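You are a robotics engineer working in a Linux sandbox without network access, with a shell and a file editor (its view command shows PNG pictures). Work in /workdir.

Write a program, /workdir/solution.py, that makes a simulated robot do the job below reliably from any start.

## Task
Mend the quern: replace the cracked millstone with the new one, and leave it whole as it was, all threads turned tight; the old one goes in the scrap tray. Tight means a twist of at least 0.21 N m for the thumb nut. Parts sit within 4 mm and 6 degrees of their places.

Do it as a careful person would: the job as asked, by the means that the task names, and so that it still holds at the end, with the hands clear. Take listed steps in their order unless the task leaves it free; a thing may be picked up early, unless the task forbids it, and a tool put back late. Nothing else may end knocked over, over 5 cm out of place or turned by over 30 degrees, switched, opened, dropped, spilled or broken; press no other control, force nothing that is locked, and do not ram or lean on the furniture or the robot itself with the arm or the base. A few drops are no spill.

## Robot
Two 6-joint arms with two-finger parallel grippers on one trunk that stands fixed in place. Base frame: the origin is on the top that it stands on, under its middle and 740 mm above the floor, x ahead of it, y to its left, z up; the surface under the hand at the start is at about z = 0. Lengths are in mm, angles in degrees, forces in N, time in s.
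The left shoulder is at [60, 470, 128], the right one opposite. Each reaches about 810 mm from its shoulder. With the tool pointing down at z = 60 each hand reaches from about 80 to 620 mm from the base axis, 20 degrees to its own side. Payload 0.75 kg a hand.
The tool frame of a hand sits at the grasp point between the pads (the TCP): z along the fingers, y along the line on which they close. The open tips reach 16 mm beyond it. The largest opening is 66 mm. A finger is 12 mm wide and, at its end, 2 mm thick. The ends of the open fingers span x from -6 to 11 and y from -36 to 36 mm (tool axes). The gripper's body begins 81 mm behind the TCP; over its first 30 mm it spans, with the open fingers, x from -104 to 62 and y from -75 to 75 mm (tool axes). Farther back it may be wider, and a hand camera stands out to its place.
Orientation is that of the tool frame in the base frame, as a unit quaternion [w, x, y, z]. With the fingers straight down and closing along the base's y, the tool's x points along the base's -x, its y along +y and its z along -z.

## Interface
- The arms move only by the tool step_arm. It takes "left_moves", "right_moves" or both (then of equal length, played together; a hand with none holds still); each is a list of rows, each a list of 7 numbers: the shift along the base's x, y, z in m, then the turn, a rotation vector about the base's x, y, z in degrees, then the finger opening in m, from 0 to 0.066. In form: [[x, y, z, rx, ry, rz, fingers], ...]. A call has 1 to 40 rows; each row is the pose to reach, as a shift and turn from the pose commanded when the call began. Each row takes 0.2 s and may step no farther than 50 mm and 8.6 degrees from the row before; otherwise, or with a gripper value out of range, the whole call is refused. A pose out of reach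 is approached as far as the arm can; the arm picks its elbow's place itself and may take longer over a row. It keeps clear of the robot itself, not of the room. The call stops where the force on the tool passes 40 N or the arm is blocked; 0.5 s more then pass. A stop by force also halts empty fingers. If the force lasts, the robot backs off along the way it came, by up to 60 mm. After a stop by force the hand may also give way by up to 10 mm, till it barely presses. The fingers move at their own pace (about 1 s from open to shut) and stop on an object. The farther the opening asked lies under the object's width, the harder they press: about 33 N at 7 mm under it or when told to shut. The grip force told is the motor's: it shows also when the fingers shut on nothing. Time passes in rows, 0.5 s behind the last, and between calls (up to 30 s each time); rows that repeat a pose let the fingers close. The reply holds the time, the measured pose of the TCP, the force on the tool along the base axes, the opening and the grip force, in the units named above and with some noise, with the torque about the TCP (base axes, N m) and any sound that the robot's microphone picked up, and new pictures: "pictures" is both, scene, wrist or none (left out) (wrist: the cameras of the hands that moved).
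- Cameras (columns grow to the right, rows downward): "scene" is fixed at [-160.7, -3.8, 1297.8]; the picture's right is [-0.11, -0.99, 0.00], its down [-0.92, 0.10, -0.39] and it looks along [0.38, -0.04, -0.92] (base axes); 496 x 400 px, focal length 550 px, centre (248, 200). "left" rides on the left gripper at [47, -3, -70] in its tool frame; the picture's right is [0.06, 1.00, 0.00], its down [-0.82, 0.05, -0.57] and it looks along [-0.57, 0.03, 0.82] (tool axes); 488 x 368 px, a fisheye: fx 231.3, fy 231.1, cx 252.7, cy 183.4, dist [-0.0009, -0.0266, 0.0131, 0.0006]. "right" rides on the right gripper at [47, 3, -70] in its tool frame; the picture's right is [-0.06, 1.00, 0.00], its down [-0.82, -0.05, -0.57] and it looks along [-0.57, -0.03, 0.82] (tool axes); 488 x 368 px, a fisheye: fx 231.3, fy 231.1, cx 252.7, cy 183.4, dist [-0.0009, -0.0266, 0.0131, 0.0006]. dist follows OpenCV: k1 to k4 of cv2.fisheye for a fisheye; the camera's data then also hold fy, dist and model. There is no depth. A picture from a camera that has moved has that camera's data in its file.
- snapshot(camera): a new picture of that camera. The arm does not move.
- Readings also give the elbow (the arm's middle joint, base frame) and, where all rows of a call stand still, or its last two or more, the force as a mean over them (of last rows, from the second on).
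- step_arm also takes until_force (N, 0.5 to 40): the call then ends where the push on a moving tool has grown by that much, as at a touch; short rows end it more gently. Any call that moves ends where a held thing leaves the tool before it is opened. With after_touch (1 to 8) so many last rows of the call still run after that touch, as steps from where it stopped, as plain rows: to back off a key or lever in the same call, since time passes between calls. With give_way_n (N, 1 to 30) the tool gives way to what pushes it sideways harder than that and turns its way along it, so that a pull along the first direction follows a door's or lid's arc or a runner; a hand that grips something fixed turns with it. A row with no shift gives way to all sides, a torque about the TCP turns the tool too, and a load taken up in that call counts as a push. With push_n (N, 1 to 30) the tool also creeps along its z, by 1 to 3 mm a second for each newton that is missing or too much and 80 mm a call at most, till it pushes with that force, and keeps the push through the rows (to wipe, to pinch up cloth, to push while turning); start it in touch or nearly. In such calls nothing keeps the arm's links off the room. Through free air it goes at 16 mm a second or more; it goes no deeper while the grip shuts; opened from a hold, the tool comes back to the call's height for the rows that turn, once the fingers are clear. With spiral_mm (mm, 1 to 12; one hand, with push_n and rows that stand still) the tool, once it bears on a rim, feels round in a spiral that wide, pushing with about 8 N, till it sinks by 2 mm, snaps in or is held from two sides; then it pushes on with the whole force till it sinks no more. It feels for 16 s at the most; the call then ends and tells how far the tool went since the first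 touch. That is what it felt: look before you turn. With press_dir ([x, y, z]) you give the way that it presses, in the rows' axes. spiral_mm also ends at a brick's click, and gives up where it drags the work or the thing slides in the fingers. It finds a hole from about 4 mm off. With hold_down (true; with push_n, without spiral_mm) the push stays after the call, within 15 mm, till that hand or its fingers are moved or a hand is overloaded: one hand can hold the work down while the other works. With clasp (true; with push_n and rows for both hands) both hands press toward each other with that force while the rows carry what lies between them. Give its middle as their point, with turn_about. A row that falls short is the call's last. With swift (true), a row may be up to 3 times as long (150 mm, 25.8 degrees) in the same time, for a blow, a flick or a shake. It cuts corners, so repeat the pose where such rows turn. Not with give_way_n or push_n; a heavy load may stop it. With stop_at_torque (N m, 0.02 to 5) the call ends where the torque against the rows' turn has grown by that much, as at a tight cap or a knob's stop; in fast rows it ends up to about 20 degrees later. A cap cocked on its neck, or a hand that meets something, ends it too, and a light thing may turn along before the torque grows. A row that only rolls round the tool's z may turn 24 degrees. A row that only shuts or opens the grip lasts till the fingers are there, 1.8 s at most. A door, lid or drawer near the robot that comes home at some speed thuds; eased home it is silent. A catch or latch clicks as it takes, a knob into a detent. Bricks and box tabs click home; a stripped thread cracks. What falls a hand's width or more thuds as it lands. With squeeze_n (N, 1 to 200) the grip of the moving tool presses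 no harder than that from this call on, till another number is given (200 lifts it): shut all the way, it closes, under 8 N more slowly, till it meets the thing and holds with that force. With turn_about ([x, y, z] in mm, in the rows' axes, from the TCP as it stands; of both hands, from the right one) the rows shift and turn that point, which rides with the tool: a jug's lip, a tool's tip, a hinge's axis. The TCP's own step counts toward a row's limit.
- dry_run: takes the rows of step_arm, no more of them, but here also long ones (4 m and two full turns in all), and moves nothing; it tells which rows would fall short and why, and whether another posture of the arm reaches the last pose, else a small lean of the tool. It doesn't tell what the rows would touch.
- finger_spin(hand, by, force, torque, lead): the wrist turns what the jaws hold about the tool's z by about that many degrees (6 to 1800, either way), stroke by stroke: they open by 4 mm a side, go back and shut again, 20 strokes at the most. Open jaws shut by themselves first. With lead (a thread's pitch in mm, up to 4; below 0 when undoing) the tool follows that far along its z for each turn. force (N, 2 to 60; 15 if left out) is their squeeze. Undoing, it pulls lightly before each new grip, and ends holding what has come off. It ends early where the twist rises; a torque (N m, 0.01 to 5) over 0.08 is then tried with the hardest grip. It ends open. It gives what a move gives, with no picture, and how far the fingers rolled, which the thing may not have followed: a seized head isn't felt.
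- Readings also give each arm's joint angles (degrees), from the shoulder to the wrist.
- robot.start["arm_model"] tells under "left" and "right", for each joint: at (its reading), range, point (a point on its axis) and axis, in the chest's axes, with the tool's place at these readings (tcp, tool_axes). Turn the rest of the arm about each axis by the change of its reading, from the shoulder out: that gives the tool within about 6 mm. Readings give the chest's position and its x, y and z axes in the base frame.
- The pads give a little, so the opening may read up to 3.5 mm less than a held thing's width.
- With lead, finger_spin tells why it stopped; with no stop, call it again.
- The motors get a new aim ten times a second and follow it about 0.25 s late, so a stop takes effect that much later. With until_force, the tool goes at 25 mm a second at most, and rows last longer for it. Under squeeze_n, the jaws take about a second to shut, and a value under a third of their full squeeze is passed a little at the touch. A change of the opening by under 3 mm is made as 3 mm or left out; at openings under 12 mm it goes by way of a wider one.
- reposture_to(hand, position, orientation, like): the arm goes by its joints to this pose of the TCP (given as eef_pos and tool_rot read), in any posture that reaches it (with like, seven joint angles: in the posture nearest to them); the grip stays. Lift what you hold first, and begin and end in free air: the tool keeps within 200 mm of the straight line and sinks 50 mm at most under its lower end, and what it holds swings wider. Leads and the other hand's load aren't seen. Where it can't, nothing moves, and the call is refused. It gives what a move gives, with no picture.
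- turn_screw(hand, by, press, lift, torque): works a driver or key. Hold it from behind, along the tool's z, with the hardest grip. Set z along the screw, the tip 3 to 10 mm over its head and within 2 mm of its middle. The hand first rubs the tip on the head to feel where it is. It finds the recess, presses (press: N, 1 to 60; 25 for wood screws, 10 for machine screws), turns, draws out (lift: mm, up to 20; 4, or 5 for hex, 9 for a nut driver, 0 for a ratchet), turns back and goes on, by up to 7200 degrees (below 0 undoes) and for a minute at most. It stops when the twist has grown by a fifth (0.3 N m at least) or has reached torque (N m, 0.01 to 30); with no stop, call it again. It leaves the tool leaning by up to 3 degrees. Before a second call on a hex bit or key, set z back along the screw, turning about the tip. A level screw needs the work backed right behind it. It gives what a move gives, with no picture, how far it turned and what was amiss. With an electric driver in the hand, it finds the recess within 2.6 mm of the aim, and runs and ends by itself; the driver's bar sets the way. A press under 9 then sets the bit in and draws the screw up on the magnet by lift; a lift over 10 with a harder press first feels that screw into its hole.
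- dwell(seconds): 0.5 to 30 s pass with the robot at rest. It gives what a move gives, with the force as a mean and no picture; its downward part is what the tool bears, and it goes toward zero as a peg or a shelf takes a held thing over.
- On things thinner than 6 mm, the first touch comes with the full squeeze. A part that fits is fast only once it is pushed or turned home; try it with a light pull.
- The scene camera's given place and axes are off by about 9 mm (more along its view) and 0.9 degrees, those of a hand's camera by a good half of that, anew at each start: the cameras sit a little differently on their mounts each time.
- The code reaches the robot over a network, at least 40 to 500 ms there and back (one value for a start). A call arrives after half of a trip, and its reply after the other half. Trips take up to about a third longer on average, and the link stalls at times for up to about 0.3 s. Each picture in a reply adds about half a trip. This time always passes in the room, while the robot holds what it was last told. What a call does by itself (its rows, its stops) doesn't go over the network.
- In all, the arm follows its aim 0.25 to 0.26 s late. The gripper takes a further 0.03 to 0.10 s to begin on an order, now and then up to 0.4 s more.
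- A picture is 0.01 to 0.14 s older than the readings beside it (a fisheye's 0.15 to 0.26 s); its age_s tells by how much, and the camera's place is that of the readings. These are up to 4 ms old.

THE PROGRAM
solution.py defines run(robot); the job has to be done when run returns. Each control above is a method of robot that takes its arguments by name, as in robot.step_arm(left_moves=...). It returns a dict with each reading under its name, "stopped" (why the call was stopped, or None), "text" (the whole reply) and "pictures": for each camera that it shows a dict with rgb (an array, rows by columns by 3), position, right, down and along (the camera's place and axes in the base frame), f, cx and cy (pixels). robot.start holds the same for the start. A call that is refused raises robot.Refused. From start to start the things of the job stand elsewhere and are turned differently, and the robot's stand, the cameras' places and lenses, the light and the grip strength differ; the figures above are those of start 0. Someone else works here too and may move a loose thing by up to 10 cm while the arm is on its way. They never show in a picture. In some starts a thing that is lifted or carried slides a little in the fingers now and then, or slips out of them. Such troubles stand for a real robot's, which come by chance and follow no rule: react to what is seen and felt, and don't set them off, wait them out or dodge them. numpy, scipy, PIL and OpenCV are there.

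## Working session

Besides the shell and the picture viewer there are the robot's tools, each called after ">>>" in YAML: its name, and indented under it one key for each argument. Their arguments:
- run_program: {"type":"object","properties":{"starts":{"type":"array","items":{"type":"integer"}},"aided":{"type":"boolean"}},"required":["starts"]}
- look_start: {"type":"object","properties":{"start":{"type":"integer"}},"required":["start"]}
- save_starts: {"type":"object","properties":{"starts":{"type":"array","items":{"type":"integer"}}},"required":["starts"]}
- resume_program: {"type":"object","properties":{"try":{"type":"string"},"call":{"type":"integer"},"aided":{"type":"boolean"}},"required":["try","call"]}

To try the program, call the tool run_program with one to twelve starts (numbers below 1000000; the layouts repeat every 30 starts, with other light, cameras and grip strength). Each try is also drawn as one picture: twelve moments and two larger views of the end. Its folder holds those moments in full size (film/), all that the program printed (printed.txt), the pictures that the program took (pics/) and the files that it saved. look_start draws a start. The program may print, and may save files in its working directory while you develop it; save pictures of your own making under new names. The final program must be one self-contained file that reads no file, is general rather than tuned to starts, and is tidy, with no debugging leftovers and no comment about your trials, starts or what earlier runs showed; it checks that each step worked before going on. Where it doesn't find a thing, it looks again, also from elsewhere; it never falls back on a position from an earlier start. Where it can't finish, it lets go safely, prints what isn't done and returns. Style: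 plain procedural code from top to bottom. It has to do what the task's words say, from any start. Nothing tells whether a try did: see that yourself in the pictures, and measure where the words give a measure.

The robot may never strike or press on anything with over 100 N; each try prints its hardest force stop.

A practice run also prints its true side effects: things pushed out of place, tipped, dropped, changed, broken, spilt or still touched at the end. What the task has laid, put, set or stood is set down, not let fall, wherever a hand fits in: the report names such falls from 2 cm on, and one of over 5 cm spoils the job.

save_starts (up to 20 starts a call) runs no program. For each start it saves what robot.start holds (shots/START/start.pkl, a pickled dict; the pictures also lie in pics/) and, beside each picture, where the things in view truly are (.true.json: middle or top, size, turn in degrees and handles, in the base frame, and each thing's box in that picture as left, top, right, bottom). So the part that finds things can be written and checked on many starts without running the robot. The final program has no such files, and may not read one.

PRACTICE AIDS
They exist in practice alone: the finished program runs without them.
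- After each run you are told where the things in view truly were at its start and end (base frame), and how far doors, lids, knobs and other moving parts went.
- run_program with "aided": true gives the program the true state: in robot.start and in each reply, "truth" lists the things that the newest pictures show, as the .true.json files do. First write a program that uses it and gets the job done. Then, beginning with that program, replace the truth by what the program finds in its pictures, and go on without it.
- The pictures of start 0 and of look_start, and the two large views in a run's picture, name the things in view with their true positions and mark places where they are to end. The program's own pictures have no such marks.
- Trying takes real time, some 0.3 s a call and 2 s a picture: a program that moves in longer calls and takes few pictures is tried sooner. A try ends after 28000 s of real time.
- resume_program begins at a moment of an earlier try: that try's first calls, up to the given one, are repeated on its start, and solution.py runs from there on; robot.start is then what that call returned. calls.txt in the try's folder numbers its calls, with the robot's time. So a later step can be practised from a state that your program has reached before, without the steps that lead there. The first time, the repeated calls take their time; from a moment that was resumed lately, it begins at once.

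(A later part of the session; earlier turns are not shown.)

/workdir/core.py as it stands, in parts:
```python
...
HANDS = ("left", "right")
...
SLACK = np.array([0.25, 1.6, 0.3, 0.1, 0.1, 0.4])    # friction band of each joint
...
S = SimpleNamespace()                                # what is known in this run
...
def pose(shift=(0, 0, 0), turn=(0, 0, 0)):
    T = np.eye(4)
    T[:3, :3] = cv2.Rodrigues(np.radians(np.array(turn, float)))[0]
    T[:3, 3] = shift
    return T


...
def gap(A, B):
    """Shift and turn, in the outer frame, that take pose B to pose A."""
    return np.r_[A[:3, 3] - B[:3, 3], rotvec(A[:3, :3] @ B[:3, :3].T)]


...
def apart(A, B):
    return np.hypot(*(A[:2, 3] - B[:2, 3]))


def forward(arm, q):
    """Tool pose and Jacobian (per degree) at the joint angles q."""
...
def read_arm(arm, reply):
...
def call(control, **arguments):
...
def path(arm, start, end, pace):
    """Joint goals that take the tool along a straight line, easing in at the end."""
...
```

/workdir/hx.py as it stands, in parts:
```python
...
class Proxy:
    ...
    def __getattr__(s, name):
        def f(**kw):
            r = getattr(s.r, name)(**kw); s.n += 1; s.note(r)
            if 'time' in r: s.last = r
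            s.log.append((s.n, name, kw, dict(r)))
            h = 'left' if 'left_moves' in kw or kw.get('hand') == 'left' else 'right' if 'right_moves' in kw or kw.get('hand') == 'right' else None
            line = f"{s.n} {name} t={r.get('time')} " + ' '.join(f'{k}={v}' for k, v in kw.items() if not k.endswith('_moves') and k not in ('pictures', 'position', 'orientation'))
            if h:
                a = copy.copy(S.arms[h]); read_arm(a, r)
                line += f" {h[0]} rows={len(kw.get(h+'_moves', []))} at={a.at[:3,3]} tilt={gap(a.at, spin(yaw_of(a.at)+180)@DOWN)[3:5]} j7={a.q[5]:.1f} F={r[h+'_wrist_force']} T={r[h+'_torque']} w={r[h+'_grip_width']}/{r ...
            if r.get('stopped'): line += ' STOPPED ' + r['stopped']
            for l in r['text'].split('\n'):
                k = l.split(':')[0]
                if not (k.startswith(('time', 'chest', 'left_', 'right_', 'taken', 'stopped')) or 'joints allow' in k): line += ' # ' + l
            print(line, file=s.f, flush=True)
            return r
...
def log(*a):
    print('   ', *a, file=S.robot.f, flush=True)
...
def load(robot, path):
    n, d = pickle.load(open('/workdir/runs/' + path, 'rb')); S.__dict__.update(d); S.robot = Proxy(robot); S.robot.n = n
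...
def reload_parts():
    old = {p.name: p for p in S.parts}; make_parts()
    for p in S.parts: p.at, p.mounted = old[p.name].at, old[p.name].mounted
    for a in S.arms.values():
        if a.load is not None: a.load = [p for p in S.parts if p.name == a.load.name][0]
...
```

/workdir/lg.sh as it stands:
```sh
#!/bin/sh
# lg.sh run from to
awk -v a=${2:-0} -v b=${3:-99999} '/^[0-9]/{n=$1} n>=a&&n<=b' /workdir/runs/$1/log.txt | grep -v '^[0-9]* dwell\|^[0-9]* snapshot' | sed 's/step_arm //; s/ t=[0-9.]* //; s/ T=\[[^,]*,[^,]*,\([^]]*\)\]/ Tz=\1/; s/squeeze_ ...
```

>>> run_program:
  starts: [35,14,10,18,4,11]
  aided: true

```text
start 35: the program crashed; ended at 399 s after 280 calls; force stops 0; side effects: none; picture: runs/021_start35/film.png
truly, at the start (base frame, mm): quern base middle [355.0, -53.0, 75.0], turned -75.0 degrees; millstone middle [177.0, 177.0, 40.0], turned 9.0 degrees; quern crank middle [354.0, -46.0, 140.0], turned -75.0 degrees; thumb nut middle [353.0, -44.0, 130.0], turned -75.0 degrees; cracked millstone middle [353.0, -44.0, 94.0], turned -75.0 degrees; scrap top [268.0, -263.0, 15.0], turned -88.0 degrees; quern board middle [330.0, -67.0, 6.0], turned -88.0 degrees; scrap tray middle [268.0, -263.0, 22.0], turned -88.0 degrees; quern leaflet middle [666.0, 65.0, 133.0], turned -91.0 degrees
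truly, at the end (base frame, mm): quern base middle [345.0, -68.0, 75.0], turned -74.0 degrees; millstone middle [177.0, 176.0, 40.0], turned 9.0 degrees; quern crank middle [342.0, -61.0, 140.0], turned -74.0 degrees; thumb nut middle [342.0, -59.0, 138.0], turned 37.0 degrees; cracked millstone middle [342.0, -59.0, 94.0], turned -74.0 degrees; scrap top [268.0, -263.0, 15.0], turned -88.0 degrees; quern board middle [330.0, -67.0, 6.0], turned -88.0 degrees; scrap tray middle [268.0, -263.0, 22.0], turned -88.0 degrees; quern leaflet middle [666.0, 65.0, 133.0], turned -91.0 degrees
CHECKPOINT 0 75
The thumb nut slipped out of the fingers; looking for it.
The thumb nut slipped out of the fingers; looking for it.
The thumb nut slipped out of the fingers; looking for it.
The thumb nut slipped out of the fingers; looking for it.
The thumb nut slipped out of the fingers; looking for it.
The thumb nut slipped out of the fingers; looking for it.
calls 280 real 617 cpu 28
Traceback (most recent call last):
  File "solution.py", line 4, in run
    devrun(robot)
    ~~~~~~^^^^^^^
  File "/workdir/hx.py", line 88, in devrun
    action(); tr(*ALL); save(str(k + 1))
    ~~~~~~^^
  File "/workdir/core.py", line 1360, in take_off_nut
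    park(arm, S.nut, nut_place)
    ~~~~^^^^^^^^^^^^^^^^^^^^^^^
  File "/workdir/core.py", line 1332, in park
    shift(arm, part, goal, deliver)
    ~~~~~^^^^^^^^^^^^^^^^^^^^^^^^^^
  File "/workdir/core.py", line 1316, in shift
    raise Stuck(f"the {part.name} could not be put in its place")
core.Stuck: the thumb nut could not be put in its place

start 14: the program crashed; ended at 379 s after 251 calls; force stops 0; side effects: none; picture: runs/021_start14/film.png
truly, at the start (base frame, mm): quern base middle [335.0, 81.0, 75.0], turned -75.0 degrees; millstone middle [117.0, 173.0, 36.0], turned 174.0 degrees; quern crank middle [333.0, 88.0, 140.0], turned -75.0 degrees; thumb nut middle [333.0, 90.0, 130.0], turned -75.0 degrees; cracked millstone middle [333.0, 90.0, 94.0], turned -75.0 degrees; scrap top [272.0, -154.0, 15.0], turned -82.0 degrees; scrap tray middle [272.0, -154.0, 22.0], turned -82.0 degrees; quern board middle [314.0, 47.0, 6.0], turned -82.0 degrees; quern leaflet middle [654.0, 0.0, 133.0], turned -90.0 degrees
truly, at the end (base frame, mm): quern base middle [323.0, 94.0, 75.0], turned -77.0 degrees; millstone middle [117.0, 173.0, 36.0], turned 174.0 degrees; quern crank middle [322.0, 101.0, 140.0], turned -77.0 degrees; thumb nut middle [321.0, 103.0, 138.0], turned 18.0 degrees; cracked millstone middle [321.0, 103.0, 94.0], turned -77.0 degrees; scrap top [272.0, -154.0, 15.0], turned -82.0 degrees; quern board middle [314.0, 47.0, 6.0], turned -82.0 degrees; scrap tray middle [272.0, -154.0, 22.0], turned -82.0 degrees; quern leaflet middle [654.0, 0.0, 133.0], turned -90.0 degrees
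CHECKPOINT 0 76
The thumb nut slipped out of the fingers; looking for it.
The thumb nut slipped out of the fingers; looking for it.
The thumb nut slipped out of the fingers; looking for it.
The thumb nut slipped out of the fingers; looking for it.
The thumb nut slipped out of the fingers; looking for it.
The thumb nut slipped out of the fingers; looking for it.
calls 251 real 619 cpu 30
Traceback (most recent call last):
  File "solution.py", line 4, in run
    devrun(robot)
    ~~~~~~^^^^^^^
  File "/workdir/hx.py", line 88, in devrun
    action(); tr(*ALL); save(str(k + 1))
    ~~~~~~^^
  File "/workdir/core.py", line 1360, in take_off_nut
    park(arm, S.nut, nut_place)
    ~~~~^^^^^^^^^^^^^^^^^^^^^^^
  File "/workdir/core.py", line 1332, in park
    shift(arm, part, goal, deliver)
    ~~~~~^^^^^^^^^^^^^^^^^^^^^^^^^^
  File "/workdir/core.py", line 1316, in shift
    raise Stuck(f"the {part.name} could not be put in its place")
core.Stuck: the thumb nut could not be put in its place

start 10: the program ran to its end; ended at 774 s after 544 calls; force stops 0; side effects: none; picture: runs/021_start10/film.png
truly, at the start (base frame, mm): quern base middle [293.0, 71.0, 75.0], turned -107.0 degrees; millstone middle [275.0, 271.0, 40.0], turned 146.0 degrees; quern crank middle [295.0, 78.0, 140.0], turned -107.0 degrees; thumb nut middle [295.0, 80.0, 130.0], turned -107.0 degrees; cracked millstone middle [295.0, 80.0, 94.0], turned -107.0 degrees; scrap top [263.0, -139.0, 15.0], turned -79.0 degrees; scrap tray middle [263.0, -139.0, 22.0], turned -79.0 degrees; quern board middle [294.0, 64.0, 6.0], turned -79.0 degrees; quern leaflet middle [636.0, 36.0, 133.0], turned -84.0 degrees
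truly, at the end (base frame, mm): quern base middle [284.0, 77.0, 75.0], turned -111.0 degrees; millstone middle [287.0, 87.0, 94.0], turned -111.0 degrees; quern crank middle [286.0, 85.0, 139.0], turned -111.0 degrees; thumb nut middle [287.0, 86.0, 130.0], turned -52.0 degrees; cracked millstone middle [264.0, -140.0, 44.0], turned -109.0 degrees; scrap top [263.0, -138.0, 15.0], turned -79.0 degrees; scrap tray middle [263.0, -138.0, 22.0], turned -79.0 degrees
CHECKPOINT 0 75
CHECKPOINT 1 181
CHECKPOINT 2 222
CHECKPOINT 3 272
CHECKPOINT 4 332
The crank slipped out of the fingers; looking for it.
CHECKPOINT 5 409
CHECKPOINT 6 539
mended
calls 544 real 1386 cpu 40

start 18: the program crashed; ended at 666 s after 388 calls; force stops 1, the hardest at 40 N; side effects: none; picture: runs/021_start18/film.png
truly, at the start (base frame, mm): quern base middle [298.0, 70.0, 75.0], turned -103.0 degrees; millstone middle [213.0, 339.0, 36.0], turned -118.0 degrees; quern crank middle [299.0, 78.0, 140.0], turned -103.0 degrees; thumb nut middle [300.0, 80.0, 130.0], turned -103.0 degrees; cracked millstone middle [300.0, 80.0, 94.0], turned -103.0 degrees; scrap top [276.0, -146.0, 15.0], turned -85.0 degrees; scrap tray middle [276.0, -146.0, 22.0], turned -85.0 degrees; quern board middle [330.0, 52.0, 6.0], turned -85.0 degrees; quern leaflet middle [651.0, 42.0, 133.0], turned -88.0 degrees
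truly, at the end (base frame, mm): quern base middle [303.0, 78.0, 75.0], turned -100.0 degrees; millstone middle [212.0, 339.0, 36.0], turned -118.0 degrees; quern crank middle [301.0, 257.0, 36.0], turned 15.0 degrees; thumb nut middle [403.0, 221.0, 18.0], turned 179.0 degrees; cracked millstone middle [268.0, -161.0, 59.0], turned -36.0 degrees; scrap top [270.0, -153.0, 15.0], turned -85.0 degrees; scrap tray middle [270.0, -153.0, 22.0], turned -85.0 degrees
CHECKPOINT 0 76
CHECKPOINT 1 179
CHECKPOINT 2 214
The cracked millstone slipped out of the fingers; looking for it.
calls 388 real 1061 cpu 54
Traceback (most recent call last):
  File "solution.py", line 4, in run
    devrun(robot)
    ~~~~~~^^^^^^^
  File "/workdir/hx.py", line 88, in devrun
    action(); tr(*ALL); save(str(k + 1))
    ~~~~~~^^
  File "/workdir/core.py", line 1369, in scrap_old_stone
    shift(arm, S.old, lambda: swung(arm, S.old, S.tray.at @ up(4)), scrap)
    ~~~~~^^^^^^^^^^^^^^^^^^^^^^^^^^^^^^^^^^^^^^^^^^^^^^^^^^^^^^^^^^^^^^^^^
  File "/workdir/core.py", line 1306, in shift
    pick(arm, part, place)
    ~~~~^^^^^^^^^^^^^^^^^^
  File "/workdir/core.py", line 1011, in pick
    raise Stuck(f"the {part.name} could not be gripped")
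core.Stuck: the cracked millstone could not be gripped

start 4: the program crashed; ended at 812 s after 539 calls; force stops 2, the hardest at 41 N; side effects: none; picture: runs/021_start4/film.png
truly, at the start (base frame, mm): quern base middle [360.0, 40.0, 75.0], turned -85.0 degrees; millstone middle [164.0, 147.0, 39.0], turned -139.0 degrees; quern crank middle [360.0, 47.0, 140.0], turned -85.0 degrees; thumb nut middle [359.0, 49.0, 130.0], turned -85.0 degrees; cracked millstone middle [359.0, 49.0, 94.0], turned -85.0 degrees; scrap top [265.0, -178.0, 15.0], turned -89.0 degrees; scrap tray middle [265.0, -178.0, 22.0], turned -89.0 degrees; quern board middle [331.0, 16.0, 6.0], turned -89.0 degrees; quern leaflet middle [654.0, 7.0, 133.0], turned -86.0 degrees
truly, at the end (base frame, mm): quern base middle [270.0, -64.0, 75.0], turned -95.0 degrees; millstone middle [164.0, 147.0, 38.0], turned -139.0 degrees; quern crank middle [312.0, 218.0, 36.0], turned -15.0 degrees; thumb nut middle [424.0, 238.0, 18.0], turned -140.0 degrees; cracked millstone middle [261.0, -214.0, 44.0], turned 43.0 degrees; scrap top [250.0, -212.0, 15.0], turned -92.0 degrees; quern board middle [330.0, 17.0, 6.0], turned -89.0 degrees; scrap tray middle [250.0, -212.0, 22.0], turned -92.0 degrees
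CHECKPOINT 0 75
CHECKPOINT 1 198
CHECKPOINT 2 232
The cracked millstone slipped out of the fingers; looking for it.
CHECKPOINT 3 461
calls 539 real 1425 cpu 66
Traceback (most recent call last):
  File "solution.py", line 4, in run
    devrun(robot)
    ~~~~~~^^^^^^^
  File "/workdir/hx.py", line 88, in devrun
    action(); tr(*ALL); save(str(k + 1))
    ~~~~~~^^
  File "/workdir/core.py", line 1373, in fit_new_stone
    shift(nearest_arm(S.new), S.new, lambda: seat_of(S.new), mount)
    ~~~~~^^^^^^^^^^^^^^^^^^^^^^^^^^^^^^^^^^^^^^^^^^^^^^^^^^^^^^^^^^
  File "/workdir/core.py", line 1306, in shift
    pick(arm, part, place)
    ~~~~^^^^^^^^^^^^^^^^^^
  File "/workdir/core.py", line 1011, in pick
    raise Stuck(f"the {part.name} could not be gripped")
core.Stuck: the new millstone could not be gripped

start 11: the program ran to its end; ended at 756 s after 530 calls; force stops 0; side effects: none; picture: runs/021_start11/film.png
truly, at the start (base frame, mm): quern base middle [288.0, -32.0, 75.0], turned -83.0 degrees; millstone middle [203.0, 223.0, 40.0], turned 103.0 degrees; quern crank middle [287.0, -25.0, 140.0], turned -83.0 degrees; thumb nut middle [287.0, -22.0, 130.0], turned -83.0 degrees; cracked millstone middle [287.0, -22.0, 94.0], turned -83.0 degrees; scrap top [258.0, -212.0, 15.0], turned -90.0 degrees; scrap tray middle [258.0, -212.0, 22.0], turned -90.0 degrees; quern board middle [329.0, -19.0, 6.0], turned -90.0 degrees; quern leaflet middle [656.0, -34.0, 133.0], turned -97.0 degrees
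truly, at the end (base frame, mm): quern base middle [286.0, -39.0, 75.0], turned -86.0 degrees; millstone middle [286.0, -30.0, 94.0], turned -86.0 degrees; quern crank middle [286.0, -32.0, 139.0], turned -86.0 degrees; thumb nut middle [285.0, -29.0, 130.0], turned -28.0 degrees; cracked millstone middle [256.0, -214.0, 44.0], turned -90.0 degrees; scrap top [258.0, -213.0, 15.0], turned -90.0 degrees; scrap tray middle [258.0, -213.0, 22.0], turned -90.0 degrees
CHECKPOINT 0 75
CHECKPOINT 1 183
CHECKPOINT 2 228
CHECKPOINT 3 271
The new millstone slipped out of the fingers; looking for it.
CHECKPOINT 4 349
CHECKPOINT 5 398
CHECKPOINT 6 525
mended
calls 530 real 1245 cpu 32
```

```bash
cd /workdir; python3 sm.py 021; ./lg.sh 021_start35 140 185 200 | sed 's/change.*//' | cut -c1-170
```

```text
== 021_start10
 ck 75 181 222 272 332 409 539 t 773.7 fmax (24, 364)
  58  # right hand out of reach, approached as far as the arm can: row 16 (row 16: the arm would meet the robot's b | 252 STOPPED stopped in row 10 (right hand): the arm was blocked; the commanded pose is now the | 252  # stops so far: 1 | 253  # stops so far: 1 | 254  # stops so far: 1 | 256  # stops so far: 1 | 257  # stops so far: 1 | 258  # stops so far: 1 | 259  # stops so far: 1 | 261  # stops so far: 1 | 262  # stops so far: 1 | 263  # stops so far: 1 | 264  # stops so far: 1 | 265  # stops so far: 1 | 267  # stops so far: 1 | 268  # stops so far: 1 | 269  # stops so far: 1 | 271  # stops so far: 1 | 273  # stops so far: 1 | 274  # stops so far: 1 | 275  # stops so far: 1 | 276  # stops so far: 1 | 278  # stops so far: 1 | 279  # stops so far: 1 | 280  # stops so far: 1 | 282  # stops so far: 1 | 283  # stops so far: 1 | 285  # stops so far: 1 | 286  # stops so far: 1 | 287  # stops so far: 1
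  P: The crank slipped out of the fingers; looking for it.
== 021_start11
 ck 75 183 228 271 349 398 525 t 755.9 fmax (23, 300)
  289 STOPPED stopped in row 5 (left hand): the held thing left the tool; the commanded pose is  | 337 on0T 71.3 | 338  # the left tool went since the first touch: [-1.4, 3.2, -69.4] | 345 on1F -0.3 | 394 on0T -0.5 | 442 on0T 8.8 | 520 tight 0.38 | 525 mended | 530 calls 530 real 1245 cpu 32
  P: The new millstone slipped out of the fingers; looking for it.
== 021_start14
 ck 76 t 378.6 fmax (22, 205)
  143 STOPPED stopped in row 3 (left hand): the held thing left the tool; the commanded pose is  | 163 STOPPED stopped in row 4 (left hand): the held thing left the tool; the commanded pose is  | 184 STOPPED stopped in row 3 (left hand): the held thing left the tool; the commanded pose is  | 206 STOPPED stopped in row 4 (left hand): the held thing left the tool; the commanded pose is  | 226 STOPPED stopped in row 3 (left hand): the held thing left the tool; the commanded pose is  | 247 STOPPED stopped in row 3 (left hand): the held thing left the tool; the commanded pose is  | 251 calls 251 real 619 cpu 30
  P: ~~~~~^^^^^^^^^^^^^^^^^^^^^^^^^^ / File "/workdir/core.py", line 1316, in shift / raise Stuck(f"the {part.name} could not be put in its place") / core.Stuck: the thumb nut could not be put in its place
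== 021_start18
 ck 76 179 214 t 665.3 fmax (24, 283)
 low 254:millstone:0.30 259:millstone:0.27 264:millstone:0.28 264:tray:0.47 269:millstone:0.31 269:tray:0.42 278:millstone:0.29 282:millstone:0.28 286:millstone:0.31 292:millstone:0.35 297:millstone:0.31 302:millstone:0.31 308:millstone:0.31 316:millstone:0.25 320:millstone:0.31 324:millstone:0.39 328:millstone:0.49 333:millstone:0.37 338:millstone:0.49 343:millstone:0.42 348:millstone:0.48 353:millstone:0.39 363:millstone:0.37 368:millstone:0.46 373:millstone:0.43
  59  # right hand out of reach, approached as far as the arm can: row 15 (row 15: the arm would meet the robot's b | 250 STOPPED stopped in row 4 (right hand): the force on the tool passed its limit at 40 N (the | 250  # stops so far: 1, the hardest at 40 N | 251  # stops so far: 1, the hardest at 40 N | 252  # stops so far: 1, the hardest at 40 N | 253  # stops so far: 1, the hardest at 40 N | 255  # stops so far: 1, the hardest at 40 N | 256  # stops so far: 1, the hardest at 40 N | 257  # stops so far: 1, the hardest at 40 N | 258  # stops so far: 1, the hardest at 40 N | 260  # stops so far: 1, the hardest at 40 N | 261  # stops so far: 1, the hardest at 40 N | 262  # stops so far: 1, the hardest at 40 N | 263  # stops so far: 1, the hardest at 40 N | 265  # stops so far: 1, the hardest at 40 N | 266  # stops so far: 1, the hardest at 40 N | 267  # stops so far: 1, the hardest at 40 N | 268  # stops so far: 1, the hardest at 40 N | 270  # stops so far: 1, the hardest at 40 N | 271  # stops so far: 1, the hardest at 40 N | 272  # stops so far: 1, the hardest at 40 N | 273  # stops so far: 1, the hardest at 40 N | 275  # stops so far: 1, the hardest at 40 N | 276  # stops so far: 1, the hardest at 40 N | 277  # stops so far: 1, the hardest at 40 N | 279  #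 stops so far: 1, the hardest at 40 N | 280  # stops so far: 1, the hardest at 40 N | 281  # stops so far: 1, the hardest at 40 N | 283  # stops so far: 1, the hardest at 40 N | 284  # stops so far: 1, the hardest at 40 N
  P: ~~~~^^^^^^^^^^^^^^^^^^ / File "/workdir/core.py", line 1011, in pick / raise Stuck(f"the {part.name} could not be gripped") / core.Stuck: the cracked millstone could not be gripped
== 021_start35
 ck 75 t 398.7 fmax (17, 275)
  158 STOPPED stopped in row 3 (right hand): the held thing left the tool; the commanded pose is | 180 STOPPED stopped in row 4 (right hand): the held thing left the tool; the commanded pose is | 200 STOPPED stopped in row 3 (right hand): the held thing left the tool; the commanded pose is | 222 STOPPED stopped in row 3 (right hand): the held thing left the tool; the commanded pose is | 242 STOPPED stopped in row 3 (right hand): the held thing left the tool; the commanded pose is | 276 STOPPED stopped in row 4 (right hand): the held thing left the tool; the commanded pose is | 280 calls 280 real 617 cpu 28
  P: ~~~~~^^^^^^^^^^^^^^^^^^^^^^^^^^ / File "/workdir/core.py", line 1316, in shift / raise Stuck(f"the {part.name} could not be put in its place") / core.Stuck: the thumb nut could not be put in its place
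== 021_start4
 ck 75 198 232 461 t 812.0 fmax (32, 302)
 low 263:millstone:0.19 263:tray:0.29 272:millstone:0.20 272:tray:0.37 280:millstone:0.18 280:tray:0.41 288:millstone:0.20 288:tray:0.41 296:millstone:0.22 301:millstone:0.23 306:millstone:0.19 310:millstone:0.19 315:millstone:0.20 315:tray:0.42 323:millstone:0.19 323:tray:0.41 331:millstone:0.24 336:millstone:0.19 336:tray:0.38 345:millstone:0.20 350:millstone:0.24 355:millstone:0.23 360:millstone:0.19 365:millstone:0.19 365:tray:0.38
  259 STOPPED stopped in row 4 (right hand): the force on the tool passed its limit at 40 N (the | 259  # stops so far: 1, the hardest at 40 N | 260  # stops so far: 1, the hardest at 40 N | 261  # stops so far: 1, the hardest at 40 N | 262  # stops so far: 1, the hardest at 40 N | 264  # stops so far: 1, the hardest at 40 N | 265  # stops so far: 1, the hardest at 40 N | 266  # stops so far: 1, the hardest at 40 N | 267  # stops so far: 1, the hardest at 40 N | 269  # stops so far: 1, the hardest at 40 N | 270  # stops so far: 1, the hardest at 40 N | 271  # stops so far: 1, the hardest at 40 N | 273  # stops so far: 1, the hardest at 40 N | 274  # stops so far: 1, the hardest at 40 N | 275  # stops so far: 1, the hardest at 40 N | 277  # stops so far: 1, the hardest at 40 N | 278  # stops so far: 1, the hardest at 40 N | 279  # stops so far: 1, the hardest at 40 N | 281  # stops so far: 1, the hardest at 40 N | 282  # stops so far: 1, the hardest at 40 N | 283  # stops so far: 1, the hardest at 40 N | 285  # stops so far: 1, the hardest at 40 N | 286  # stops so far: 1, the hardest at 40 N | 287  # stops so far: 1, the hardest at 40 N | 289  # stops so far: 1, the hardest at 40 N | 290  # stops so far: 1, the hardest at 40 N | 291  # stops so far: 1, the hardest at 40 N | 293  # stops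 so far: 1, the hardest at 40 N | 294  # stops so far: 1, the hardest at 40 N | 295  # stops so far: 1, the hardest at 40 N
  P: ~~~~^^^^^^^^^^^^^^^^^^ / File "/workdir/core.py", line 1011, in pick / raise Stuck(f"the {part.name} could not be gripped") / core.Stuck: the new millstone could not be gripped
 quern seen 0.86 [358.2 -45.8 10.5] yaw -74.5 tilt 0.0
 thumb nut seen 0.92 [358.1 -46.1 127.8] yaw -74.5 tilt 0.0 
142squeeze_n=20 r rows=2 at=[357.6 -47.2 143.8] tilt=[-0.2 0.2] j7=159.6 F=[-0.8, -0.7, 2.4] Tz= -0.04 w=29.0/18.1
143 r rows=8 at=[358.5 -44.7 144.3] tilt=[ 0.3 -0.1] j7=0.1 F=[0.4, 1.1, -0.6] Tz= -0.04 w=29.0/18.1
144 r rows=8 at=[356.9 -46.6 144.9] tilt=[-0.2 0.5] j7=-159.9 F=[-2.2, -2.9, 3.5] Tz= -0.05 w=29.0/18.1
 stroke from 5.114004579506087
 truth thumb nut [353.0, -44.0, 137.0] yaw 77.0 tilt 0
 truth quern base [355.0, -54.0, 75.0] yaw -75.0 tilt 0
145 r rows=2 at=[357.3 -46.3 144.5] tilt=[-0.1 0.3] j7=-160.3 F=[1.2, 2.3, 2.1] Tz= 0.0 w=43.9/0.0
146 r rows=9 at=[357.7 -46.7 144. ] tilt=[-0.3 0.3] j7=-0.9 F=[-0.5, -0.3, -0.2] Tz= 0.0 w=43.9/0.1
147 r rows=9 at=[357.4 -47.8 142.9] tilt=[-0.5 0.6] j7=159.8 F=[-2.3, -3.2, -0.7] Tz= 0.0 w=43.9/0.1
148 r rows=3 at=[358.1 -47.4 143.5] tilt=[-0.3 0.4] j7=160.4 F=[-0.2, -0.6, -2.2] Tz= 0.02 w=43.9/0.0
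149 r rows=2 at=[358. -46.9 145.6] tilt=[0. 0.1] j7=160.2 F=[1.9, 4.4, -0.6] Tz= -0.01 w=43.9/0.0
150 r rows=2 at=[357.2 -46.5 147. ] tilt=[-0. 0.2] j7=160.1 F=[0.7, 1.3, -2.6] Tz= -0.02 w=43.9/0.1
 quern seen 0.85 [357.7 -45.8 10.6] yaw -74.5 tilt 0.0
 thumb nut seen 0.89 [357.7 -46.2 129.2] yaw -74.5 tilt 0.0 
153squeeze_n=20 r rows=2 at=[357.6 -46.7 148.2] tilt=[-0.1 0. ] j7=159.8 F=[0.9, 2.6, -1.6] Tz= 0.0 w=29.0/18.5
154 r rows=8 at=[358.2 -45.3 148.9] tilt=[ 0.5 -0.4] j7=0.2 F=[6.6, 7.9, 0.4] Tz= -0.07 w=29.0/17.8
155 r rows=8 at=[357. -46.4 149.7] tilt=[ 0.2 -0.5] j7=-159.8 F=[0.4, -2.0, -0.5] Tz= -0.04 w=29.0/18.0
 stroke from 6.389795486741207
 truth thumb nut [353.0, -44.0, 138.0] yaw 35.0 tilt 0
 truth quern base [355.0, -54.0, 75.0] yaw -75.0 tilt 0
156 r rows=4 at=[356.1 -47.4 153.6] tilt=[-0.1 -0.1] j7=-160.5 F=[-2.8, -4.1, -13.6] Tz= 0.03 w=29.0/17.8
157 r rows=3 at=[355.9 -47.6 157.7] tilt=[-0.9 0.6] j7=-160.5 F=[-4.8, -6.2, -13.5] Tz= 0.03 w=29.0/18.2
158 r rows=5 at=[356.6 -45.2 175.8] tilt=[ 0.4 -0.6] j7=-160.5 F=[2.0, 4.7, 1.4] Tz= 0.01 w=0.0/23.4 STOPPED stopped in row 3 (right hand): the held thing left the tool; 
159 r rows=2 at=[356.7 -45.3 175.7] tilt=[ 0.6 -0.7] j7=-160.5 F=[0.4, -0.4, -0.3] Tz= -0.04 w=52.1/0.1
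160 r rows=3 at=[355.9 -46.6 196.3] tilt=[-0.3 -0.1] j7=-160.5 F=[-4.0, -6.7, -2.4] Tz= -0.01 w=52.1/0.0
 quern seen 0.91 [357.7 -46. 10.8] yaw -74.7 tilt 0.0
 thumb nut seen 0.92 [357.7 -46.1 131.2] yaw -114.1 tilt 0.0 
163 r rows=20 at=[359.9 -44.1 184.2] tilt=[2.8 0.6] j7=-47.1 F=[5.7, 8.1, 1.7] Tz= -0.01 w=52.1/0.1
164 r rows=4 at=[361.8 -43.9 184.2] tilt=[ 3.2 -0.2] j7=-23.2 F=[4.5, 6.7, 1.6] Tz= -0.01 w=52.1/0.0
 quern seen 0.93 [357.8 -45.9 10.7] yaw -74.7 tilt 0.0
 thumb nut seen 0.91 [358. -45.8 131. ] yaw -114.1 tilt 0.0 
167 r rows=2 at=[356.8 -48.2 184. ] tilt=[ 1. -0.7] j7=-21.9 F=[-2.9, -4.2, -2.4] Tz= -0.01 w=52.1/0.0
 quern seen 0.86 [357.5 -46. 10.7] yaw -74.7 tilt 0.0
 thumb nut seen 0.94 [357.6 -45.9 130.9] yaw -114.1 tilt 0.0 
170 r rows=6 at=[361.1 -42.4 157.7] tilt=[ 0.7 -0.6] j7=-22.8 F=[0.6, 0.4, 2.2] Tz= 0.0 w=52.1/0.0
171 r rows=3 at=[359. -43.4 151.5] tilt=[-0.2 -0. ] j7=-22.6 F=[-0.1, 0.1, 0.9] Tz= 0.03 w=52.1/0.0
172 r rows=2 at=[357.7 -45.6 144.2] tilt=[-0.9 0.5] j7=-22.7 F=[4.8, 6.9, 1.8] Tz= -0.01 w=52.1/0.1
173 r rows=3 at=[357.8 -46.2 147.3] tilt=[-0.5 0.5] j7=-22.8 F=[5.0, 6.4, 1.3] Tz= -0.03 w=52.1/0.0
174 r rows=2 at=[357.3 -45.3 150.6] tilt=[-0.2 0.2] j7=-22.7 F=[2.0, 3.3, -1.3] Tz= 0.01 w=52.1/0.0
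 quern seen 0.84 [357.4 -45.9 10.9] yaw -74.6 tilt 0.0
 thumb nut seen 0.89 [357.8 -45.7 131.2] yaw -114.1 tilt 0.0 
177squeeze_n=20 r rows=2 at=[358.1 -45.4 151.1] tilt=[-0.1 0.1] j7=-22.7 F=[3.4, 4.1, -0.9] Tz= -0.02 w=28.7/19.7
178 r rows=3 at=[357.1 -46.1 151.6] tilt=[-0.6 0.4] j7=-22.5 F=[-3.3, -4.4, -7.9] Tz= -0.01 w=28.4/19.0
179 r rows=3 at=[355.6 -47.5 155.4] tilt=[-1.1 0.8] j7=-22.4 F=[-1.3, -0.9, -13.8] Tz= 0.01 w=28.4/19.0
180 r rows=5 at=[358.2 -46.9 180.3] tilt=[ 0.8 -0.5] j7=-23.1 F=[0.8, 1.9, -0.5] Tz= -0.01 w=5.3/0.0 STOPPED stopped in row 4 (right hand): the held thing left the tool; 
181 r rows=2 at=[358.7 -46.4 180.3] tilt=[ 1. -0.7] j7=-23.1 F=[1.5, 4.0, 1.7] Tz= 0.0 w=52.1/0.1
182 r rows=3 at=[354.8 -51.8 203.7] tilt=[ 0.2 -0.1] j7=-23.1 F=[-3.0, -3.1, -1.7] Tz= 0.02 w=52.1/0.0
 quern seen 0.86 [354.5 -48.4 10.9] yaw -73.6 tilt 0.0
 thumb nut seen 0.80 [354.9 -48.3 131.3] yaw -112.7 tilt 0.0 
185 r rows=2 at=[354.7 -48. 204.8] tilt=[ 1. -0.7] j7=-24.1 F=[-1.8, -1.5, 1.1] Tz= 0.02 w=52.1/0.0
```

```bash
cd /workdir; sed -i "s/if not (k.startswith(('time', /if not (k.startswith(('time', 'stops so far', /" hx.py; sed -i 's/ # stops so far[^#]*//' runs/021*/log.txt; ./lg.sh 021_start18 222 258 400 | sed 's/change.*//' | cut -c1-330; ./lg.sh 021_start4 246 261 | cut -c1-200;  ./lg.sh 021_start10 246 254 300
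```

```text
222 r rows=20 at=[299.2 78.1 153.4] tilt=[18.9 -5.3] j7=110.6 F=[0.8, 2.3, -0.6] Tz= -0.01 w=51.9/0.0
223 r rows=9 at=[298.7 78. 156.3] tilt=[19.5 -4. ] j7=159.6 F=[1.5, 2.8, -1.5] Tz= -0.03 w=51.9/0.0
224 r rows=3 at=[300.2 75.4 128.1] tilt=[19.3 -3.3] j7=158.7 F=[-0.4, -0.2, -1.8] Tz= -0.03 w=51.9/0.0
 quern seen 0.83 [300.1 80.6 9.8] yaw -99.5 tilt 0.1
 cracked millstone seen 0.82 [300.2 80.9 63.7] yaw -99.4 tilt 0.1 
227 r rows=4 at=[300.8 75.2 107.9] tilt=[19.7 -3.4] j7=157.4 F=[0.4, 0.1, 1.9] Tz= 0.04 w=51.9/0.1
228 r rows=2 at=[300.7 76. 104.6] tilt=[19.8 -3.4] j7=157.1 F=[-0.2, 0.0, 1.2] Tz= 0.02 w=51.9/0.1
229 r rows=2 at=[300.5 75.8 103.8] tilt=[19.7 -3. ] j7=157.3 F=[-2.3, -4.0, 1.1] Tz= -0.04 w=51.9/0.0
230 r rows=2 at=[300.3 75.8 104. ] tilt=[19.6 -3.1] j7=157.4 F=[3.4, 4.6, 1.7] Tz= 0.0 w=51.9/0.0
231 r rows=2 at=[296.4 77.1 104.2] tilt=[19.5 -3.1] j7=157.2 F=[0.2, 0.9, -2.3] Tz= -0.03 w=51.9/0.0
232 r rows=2 at=[296.2 77.2 104.6] tilt=[19.6 -2.9] j7=157.3 F=[1.0, 2.4, -1.0] Tz= 0.01 w=51.9/0.0
 quern seen 0.80 [300.2 80.5 9.5] yaw -99.5 tilt 0.2
 cracked millstone seen 0.81 [300.3 80.9 63.5] yaw -99.3 tilt 0.1 
235 r rows=2 at=[300.8 75.3 105.6] tilt=[19.7 -3.2] j7=157.2 F=[3.1, 4.1, -0.6] Tz= 0.0 w=51.9/0.0
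236 r rows=2 at=[300.8 75.3 105.9] tilt=[19.7 -3.2] j7=157.2 F=[0.4, 1.6, -0.4] Tz= 0.0 w=51.9/0.1
237 r rows=2 at=[300.6 76.2 104.2] tilt=[20. -3.3] j7=156.8 F=[1.1, 2.0, -0.3] Tz= 0.01 w=51.9/0.1
238 r rows=2 at=[298.9 75.7 104.3] tilt=[19.7 -3.1] j7=157.1 F=[-0.5, -2.9, -1.3] Tz= -0.03 w=51.9/0.0
 quern seen 0.83 [300.2 80.5 9.7] yaw -99.5 tilt 0.2
 cracked millstone seen 0.84 [300.3 80.8 63.8] yaw -99.4 tilt 0.1 
241 r rows=2 at=[299.4 75.5 104.8] tilt=[19.6 -3.4] j7=157.4 F=[2.5, 2.4, -0.3] Tz= 0.02 w=26.5/33.5
242 r rows=3 at=[299.5 74.3 114.1] tilt=[19.1 -3.1] j7=157.8 F=[-1.5, -3.2, -7.8] Tz= -0.02 w=26.5/33.4
243 r rows=5 at=[299.6 75.5 129.2] tilt=[19.1 -3.4] j7=158.2 F=[0.1, -0.9, -7.0] Tz= -0.07 w=26.5/33.0
244 r rows=5 at=[300. 75.5 143.1] tilt=[19.2 -3.5] j7=158.3 F=[0.7, 1.8, -7.3] Tz= -0.04 w=26.5/32.6
245 r rows=5 at=[299.9 75.7 169.2] tilt=[19.9 -3.4] j7=158.5 F=[-0.6, -1.6, -8.0] Tz= -0.04 w=26.5/32.5
246 r rows=5 at=[298.3 76.5 190.6] tilt=[20.1 -3.5] j7=159.0 F=[-3.4, -6.6, -8.4] Tz= -0.03 w=26.5/32.7
 cracked millstone seen 0.83 [299.6 82. 149.9] yaw -99.8 tilt 0.6 
249 r rows=2 at=[298.4 77. 200.3] tilt=[19.9 -3.4] j7=159.3 F=[-3.4, -8.7, -8.5] Tz= 0.03 w=26.5/32.4
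250 r rows=20 at=[298.9 68.3 168.6] tilt=[17.6 -2.5] j7=158.3 F=[-3.6, -7.8, -1.2] Tz= 0.02 w=25.7/33.3 STOPPED stopped in row 4 (right hand): the force on the tool passed its limit at 40 N (the readings are from after the stop); the commanded pose is now the measured one
251 r rows=20 at=[ 252.7 -176.8 119.9] tilt=[18.2 -4.9] j7=150.0 F=[2.7, 3.5, -5.8] Tz= 0.03 w=25.7/33.1
252 r rows=5 at=[ 242.8 -234.8 110.8] tilt=[17.9 -6.3] j7=146.6 F=[2.6, 3.7, -5.5] Tz= -0.02 w=25.7/32.4
 cracked millstone seen 0.30 [ 245.4 -227.8 61.8] yaw -111.0 tilt 6.4 
 scrap tray seen 0.63 [ 202.9 -148.6 10.7] yaw -0.2 tilt 0.0 
255 r rows=2 at=[ 239.7 -240.1 132.9] tilt=[17.3 -6.1] j7=148.6 F=[0.7, 0.9, -7.9] Tz= -0.07 w=25.7/33.1
256 r rows=4 at=[ 193.1 -231. 142.9] tilt=[20.9 -2.9] j7=139.5 F=[2.8, 2.9, -4.7] Tz= -0.03 w=25.7/33.3
257 r rows=2 at=[ 192.5 -231.8 127.3] tilt=[19.8 -1.9] j7=138.1 F=[0.8, 0.9, -3.4] Tz= 0.08 w=25.7/32.8
246 r rows=2 at=[359.6 46.4 106.3] tilt=[19.8 -3.2] j7=133.1 F=[-1.1, -3.0, 3.4] Tz= 0.09 w=52.0/0.1
 quern seen 0.82 [360.1 51.4 9.9] yaw -84.1 tilt 0.2
 cracked millstone seen 0.65 [360.2 51.8 63.9] yaw -83.9 tilt 0.1 change [ 0. 0.4 -0. -0.1 0. -0.2]
249 r rows=2 at=[358.8 48.1 106.3] tilt=[20.1 -3.3] j7=133.4 F=[-1.7, -3.6, 1.8] Tz= -0.04 w=27.7/33.3
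250 r rows=3 at=[358.8 45.6 108.1] tilt=[19.3 -3.1] j7=134.4 F=[-0.4, -2.8, -9.6] Tz= 0.03 w=27.2/33.5
251 r rows=3 at=[357.2 45. 112.9] tilt=[19.1 -2.7] j7=134.0 F=[-3.3, -6.2, -12.1] Tz= -0.02 w=26.9/33.0
252 r rows=5 at=[357.2 46.7 128.1] tilt=[19.2 -2.8] j7=134.5 F=[-1.9, -5.5, -14.7] Tz= -0.02 w=26.9/33.2
253 r rows=5 at=[359.4 48.8 142.5] tilt=[19.8 -3.4] j7=135.0 F=[-2.0, -3.8, -14.8] Tz= 0.0 w=26.9/32.5
254 r rows=5 at=[359.4 49.5 165.1] tilt=[20.5 -3.6] j7=134.8 F=[1.5, -0.2, -7.9] Tz= -0.01 w=26.8/32.9
255 r rows=5 at=[359. 49.2 194.9] tilt=[21.1 -4. ] j7=135.5 F=[-4.5, -7.9, -8.0] Tz= -0.02 w=26.8/32.8
 cracked millstone seen 0.65 [363.2 52.7 151.3] yaw -85.5 tilt 5.6 change [ 2.2 -1.1 -1.2 -1.6 -4.8 -1.8]
258 r rows=2 at=[359.4 49.7 201.6] tilt=[21.3 -4.1] j7=135.5 F=[-4.2, -8.6, -8.4] Tz= -0.04 w=26.8/32.9
259 r rows=20 at=[359.4 39.5 168.5] tilt=[19. -2.7] j7=134.9 F=[-4.7, -6.9, -4.7] Tz= -0.02 w=26.5/33.0 STOPPED stopped in row 4 (right hand): the force on the tool passed its limit at 40 N (the readi
260 r rows=20 at=[ 295.5 -195.7 159.1] tilt=[25. -6.2] j7=118.2 F=[8.2, -6.7, 28.3] Tz= -0.31 w=25.9/33.0
261 r rows=5 at=[ 254.9 -248.5 125.5] tilt=[22.6 -2.5] j7=112.5 F=[6.6, 4.7, -5.4] Tz= -0.38 w=26.1/33.2
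246 r rows=5 at=[292.4 85.3 149.5] tilt=[17.1 -9.9] j7=8.0 F=[-2.4, -4.7, -8.7] Tz= 0.0 w=26.1/33.3
247 r rows=5 at=[292.5 85.6 170.3] tilt=[ 17. -10.] j7=7.4 F=[-5.5, -10.5, -9.3] Tz= 0.05 w=26.1/33.1
248 r rows=5 at=[294.2 86.4 193.6] tilt=[ 17.5 -10.3] j7=7.4 F=[-5.0, -8.9, -9.3] Tz= -0.01 w=26.1/32.5
 cracked millstone seen 0.74 [295.2 85.1 149. ] yaw -105.3 tilt 2.7 change [ 0.6 -1.8 -0.7 -3. -0.4 1.2]
251 r rows=2 at=[294.3 86.8 198.7] tilt=[ 17.5 -10.3] j7=7.4 F=[-4.4, -9.5, -9.2] Tz= 0.01 w=26.1/33.1
252 r rows=13 at=[308.3 -1.9 125.4] tilt=[11.1 -7.7] j7=6.1 F=[-2.9, -4.5, -6.4] Tz= -0.01 w=25.7/33.0 STOPPED stopped in row 10 (right hand): the arm was blocked; the commanded pose is now the measured one
253 r rows=6 at=[308.8 -71.4 118.8] tilt=[ 17.5 -11.7] j7=6.3 F=[3.0, 5.4, -5.0] Tz= -0.01 w=25.7/32.9
```

```bash
cd /workdir; cat > rows.py <<'EOF'
from hx import *
st,L=pickle.load(open(f'runs/{sys.argv[1]}/log.pkl','rb'))
for n,name,kw,r in L:
    if n in map(int,sys.argv[2:]):
        for h in HANDS:
            if h+'_moves' in kw:
                print(n,h,r[h+'_joint angles'],r[h+'_eef_pos'],r[h+'_elbow']); print((np.array(kw[h+'_moves'])*[1000,1000,1000,1,1,1,1000])[:8,:6])
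        print([l for l in r['text'].split('\n') if not l.startswith(('left_','right_','chest'))])
EOF
python3 rows.py 021_start18 249 250;  python3 rows.py 021_start10 251 252
```

```text
249 right [63.3, 38.6, 0.0, 38.2, 10.2, 82.0, 159.3] [296.8, 79.3, 211.5] [164.9, -261.0, 325.0]
[[-0.2 -0.1  6.3 -0.  -0.   0.1]
 [-0.3 -0.2  8.9 -0.  -0.   0.2]]
['time: 412.0', "right joints allow a turn about the tool's z of: [10.0, -330.0]"]
250 right [63.0, 36.9, 0.0, 46.8, 10.1, 77.5, 158.4] [297.6, 71.0, 179.4] [163.0, -266.9, 332.0]
[[ -0.8 -10.3  11.    1.   -0.5  -0.2]
 [ -2.5 -19.3  10.4   1.   -0.5  -0.5]
 [ -4.6 -29.    9.1   1.   -0.5  -0.9]
 [ -6.8 -41.8   8.7   1.   -0.5  -1.4]
 [ -9.6 -55.4   7.3   1.   -0.5  -1.9]
 [-11.9 -68.3   6.8   1.   -0.5  -2.4]
 [-14.6 -81.6   5.6   1.1  -0.5  -2.9]
 [-16.9 -94.5   5.    1.1  -0.5  -3.4]]
['time: 413.4', "right joints allow a turn about the tool's z of: [10.0, -330.0]", 'stops so far: 1, the hardest at 40 N', 'stopped in row 4 (right hand): the force on the tool passed its limit at 40 N (the readings are from after the stop); the commanded pose is now the measured one']
251 right [67.2, 39.6, 0.0, 36.3, 1.2, 81.6, 7.4] [289.9, 89.0, 209.6] [152.1, -251.0, 321.1]
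[[ 0.2  0.6  3.6 -0.1 -0.   0.1]
 [ 0.2  0.6  5.5 -0.1 -0.   0.1]]
['time: 397.1', "right joints allow a turn about the tool's z of: [160.0, -180.0]"]
252 right [61.8, 24.3, 0.0, 75.5, 2.4, 64.5, 6.2] [302.8, -1.8, 133.3] [144.1, -313.0, 377.0]
[[  0.4 -11.2  15.3   1.4  -0.5  -0.5]
 [  1.3 -20.3  14.9   1.6  -0.5  -1. ]
 [  1.5 -30.3  13.7   1.7  -0.5  -1.4]
 [  3.1 -43.5  13.4   2.   -0.4  -2.2]
 [  3.9 -57.6  12.3   2.2  -0.4  -2.9]
 [  5.4 -71.   11.8   2.4  -0.3  -3.7]
 [  6.4 -84.9  10.7   2.7  -0.3  -4.4]
 [  7.8 -98.3  10.2   2.9  -0.3  -5.2]]
['time: 399.5', "right joints allow a turn about the tool's z of: [160.0, -180.0]", 'stops so far: 1', 'stopped in row 10 (right hand): the arm was blocked; the commanded pose is now the measured one']
```

```bash
cd /workdir; cat > solution.py <<'EOF'
import sys; sys.path.insert(0, '/workdir')
from hx import *
def run(robot):
    load(robot, '021_start18/ck_2.pkl'); reload_parts()
    a = S.arms['right']; a.load = None; a.fingers = 0
    read_arm(a, robot.start); a.command = a.q + np.array([0, -3, -2, 0, -1, 0]); a.slack = SLACK * 0
    def go(d, n, hold=0):
        o = forward(a, a.command)[0]; rows = []
        for k in list(range(1, n + 1)) + [n] * hold:
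            c = gap(forward(a, a.command + np.array(d) * k / n)[0], o); rows.append([*map(float, c / [1000, 1000, 1000, 1, 1, 1]), 0.0])
        q0 = a.q; r = call('step_arm', right_moves=rows, pictures='none'); a.command = a.command + d
        print(d, n, 'moved', a.q - q0, 'q', a.q, 'reach', round(apart(pose(a.points[0]), a.at)), 'z', a.at[2, 3].round(), a.force, r['stopped'], r['time'])
        q0 = a.q; call('dwell', seconds=1.0); print('    after', a.q - q0, a.force)
    go([0, -3, 0, 0, 0, 0], 3); go([0, -6, 0, 0, 0, 0], 3)
    go([10, 0, 0, 0, 0, 0], 8)
    go([0, 10, -12, 0, 3, 0], 12)
    go([0, -3, 0, 0, 0, 0], 3); go([0, -6, 0, 0, 0, 0], 3)
    go([0, 14, 0, 0, -14, 0], 12)
    go([0, -3, 0, 0, 0, 0], 3); go([0, -3, 0, 0, 0, 0], 3); go([0, -3, 0, 0, 0, 0], 3)
    go([0, -7, 12, 0, -4, 0], 16)
    go([0, -7, 12, 0, -4, 0], 4)
    go([0, -7, 12, 0, -4, 0], 4)
EOF
```

```text
(no output)
```

>>> resume_program:
  try: "021_start18"
  call: 249
  aided: true

```text
start 18: the program ran to its end; ended at 458 s after 26 calls; force stops 3, the hardest at 40 N; side effects: mm stone old is still touched; picture: runs/022_start18/film.png
truly, at the start (base frame, mm): quern base middle [298.0, 70.0, 75.0], turned -103.0 degrees; millstone middle [213.0, 339.0, 36.0], turned -118.0 degrees; quern crank middle [299.0, 78.0, 140.0], turned -103.0 degrees; thumb nut middle [300.0, 80.0, 130.0], turned -103.0 degrees; cracked millstone middle [300.0, 80.0, 94.0], turned -103.0 degrees; scrap top [276.0, -146.0, 15.0], turned -85.0 degrees; scrap tray middle [276.0, -146.0, 22.0], turned -85.0 degrees; quern board middle [330.0, 52.0, 6.0], turned -85.0 degrees; quern leaflet middle [651.0, 42.0, 133.0], turned -88.0 degrees
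truly, at the end (base frame, mm): quern base middle [301.0, 74.0, 75.0], turned -100.0 degrees; millstone middle [213.0, 340.0, 36.0], turned -118.0 degrees; quern crank middle [301.0, 257.0, 36.0], turned 15.0 degrees; thumb nut middle [404.0, 221.0, 18.0], turned 179.0 degrees; cracked millstone middle [188.0, 79.0, 69.0], turned -97.0 degrees; scrap top [276.0, -146.0, 15.0], turned -85.0 degrees; quern board middle [330.0, 52.0, 6.0], turned -85.0 degrees; scrap tray middle [276.0, -146.0, 22.0], turned -85.0 degrees
5 -21.   -0.3   7.7   0.9] q [ 73.   50.8  20.3   9.9  88.5 159.9] reach 621 z 172.0 [-0.5, -4.6, -5.9] None 425.6
    after [ 0.   0.1 -0.2 -0.   0.1  0. ] [-1.9, -2.6, -5.6]
[0, -3, 0, 0, 0, 0] 3 moved [ 0.1  2.4  7.3 -0.2 -3.4 -0.7] q [ 73.1  53.3  27.5   9.7  85.2 159.2] reach 618 z 105.0 [-0.4, -2.7, -3.2] stopped in row 3 (right hand): the force on the tool passed its limit at 40 N (the readings are from after the stop); the commanded pose is now the measured one 428.9
    after [ 0.1 -1.3  3.   0.  -2.  -0.6] [2.5, 8.8, 2.3]
[0, -6, 0, 0, 0, 0] 3 moved [ 0.1 -8.8 16.6  0.2 -8.2 -2.4] q [ 73.3  43.2  47.    9.9  75.  156.2] reach 598 z 104.0 [-0.6, -3.3, -2.5] stopped in row 3 (right hand): the force on the tool passed its limit at 40 N (the readings are from after the stop); the commanded pose is now the measured one 432.2
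    after [ 0. -0.  0. -0. -0. -0.] [-1.6, -1.6, -1.8]
[0, 14, 0, 0, -14, 0] 12 moved [  0.9  19.5 -34.3   0.4  11.2   3.1] q [ 74.2  62.7  12.8  10.3  86.2 159.3] reach 643 z 89.0 [-6.1, -11.0, 20.4] None 435.8
    after [ 0.  -0.6  3.  -0.  -1.7 -0.3] [-3.3, -5.7, 16.1]
[0, -3, 0, 0, 0, 0] 3 moved [-0.8 -7.5 16.7  0.1 -7.5 -1.5] q [ 73.5  54.6  32.5  10.4  77.  157.5] reach 630 z 68.0 [3.0, 13.2, -1.8] None 438.7
    after [-0.1 -1.3  0.4 -0.  -0.6 -0.4] [2.9, 11.7, 1.6]
[0, -3, 0, 0, 0, 0] 3 moved [-0.1 -4.4  8.2  0.  -3.4 -0.3] q [ 73.3  49.   41.1  10.4  73.  156.8] reach 621 z 81.0 [6.9, 24.4, -1.1] None 441.6
    after [ 0.  -0.  -0.  -0.1  0.2  0. ] [5.7, 22.4, -4.6]
[0, -3, 0, 0, 0, 0] 3 moved [ 0.  -3.3  6.4  0.3 -3.5 -1.4] q [ 73.4  45.6  47.4  10.6  69.7 155.5] reach 613 z 80.0 [-3.8, -8.1, -3.6] stopped in row 3 (right hand): the force on the tool passed its limit at 40 N (the readings are from after the stop); the commanded pose is now the measured one 444.7
    after [ 0.   0.1 -0.3 -0.1  0.2  0.1] [-2.2, -8.2, -3.5]
[0, -7, 12, 0, -4, 0] 16 moved [ 0.  -3.3  6.2  0.4 -2.7 -1.1] q [ 73.4  42.4  53.4  10.9  67.1 154.5] reach 601 z 80.0 [1.3, 11.3, 3.1] None 450.3
    after [ 0.  -0.1  0.1  0.  -0.1 -0. ] [2.7, 9.4, 1.3]
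[0, -7, 12, 0, -4, 0] 4 moved [ 0.1 -5.2  9.4  0.5 -3.9 -0.5] q [ 73.5  37.2  62.9  11.5  63.2 154. ] reach 580 z 80.0 [2.3, 9.8, 4.9] None 453.4
    after [-0.1 -0.1  0.2  0.1  0.  -0.2] [1.4, 9.1, 4.7]
[0, -7, 12, 0, -4, 0] 4 moved [-0.  -4.9  8.8  0.1 -4.1 -0.3] q [ 73.4  32.1  71.9  11.7  59.2 153.6] reach 558 z 80.0 [2.1, 10.4, 7.8] None 456.6
    after [-0. -0.  0.  0. -0. -0.] [2.1, 10.4, 7.6]
```

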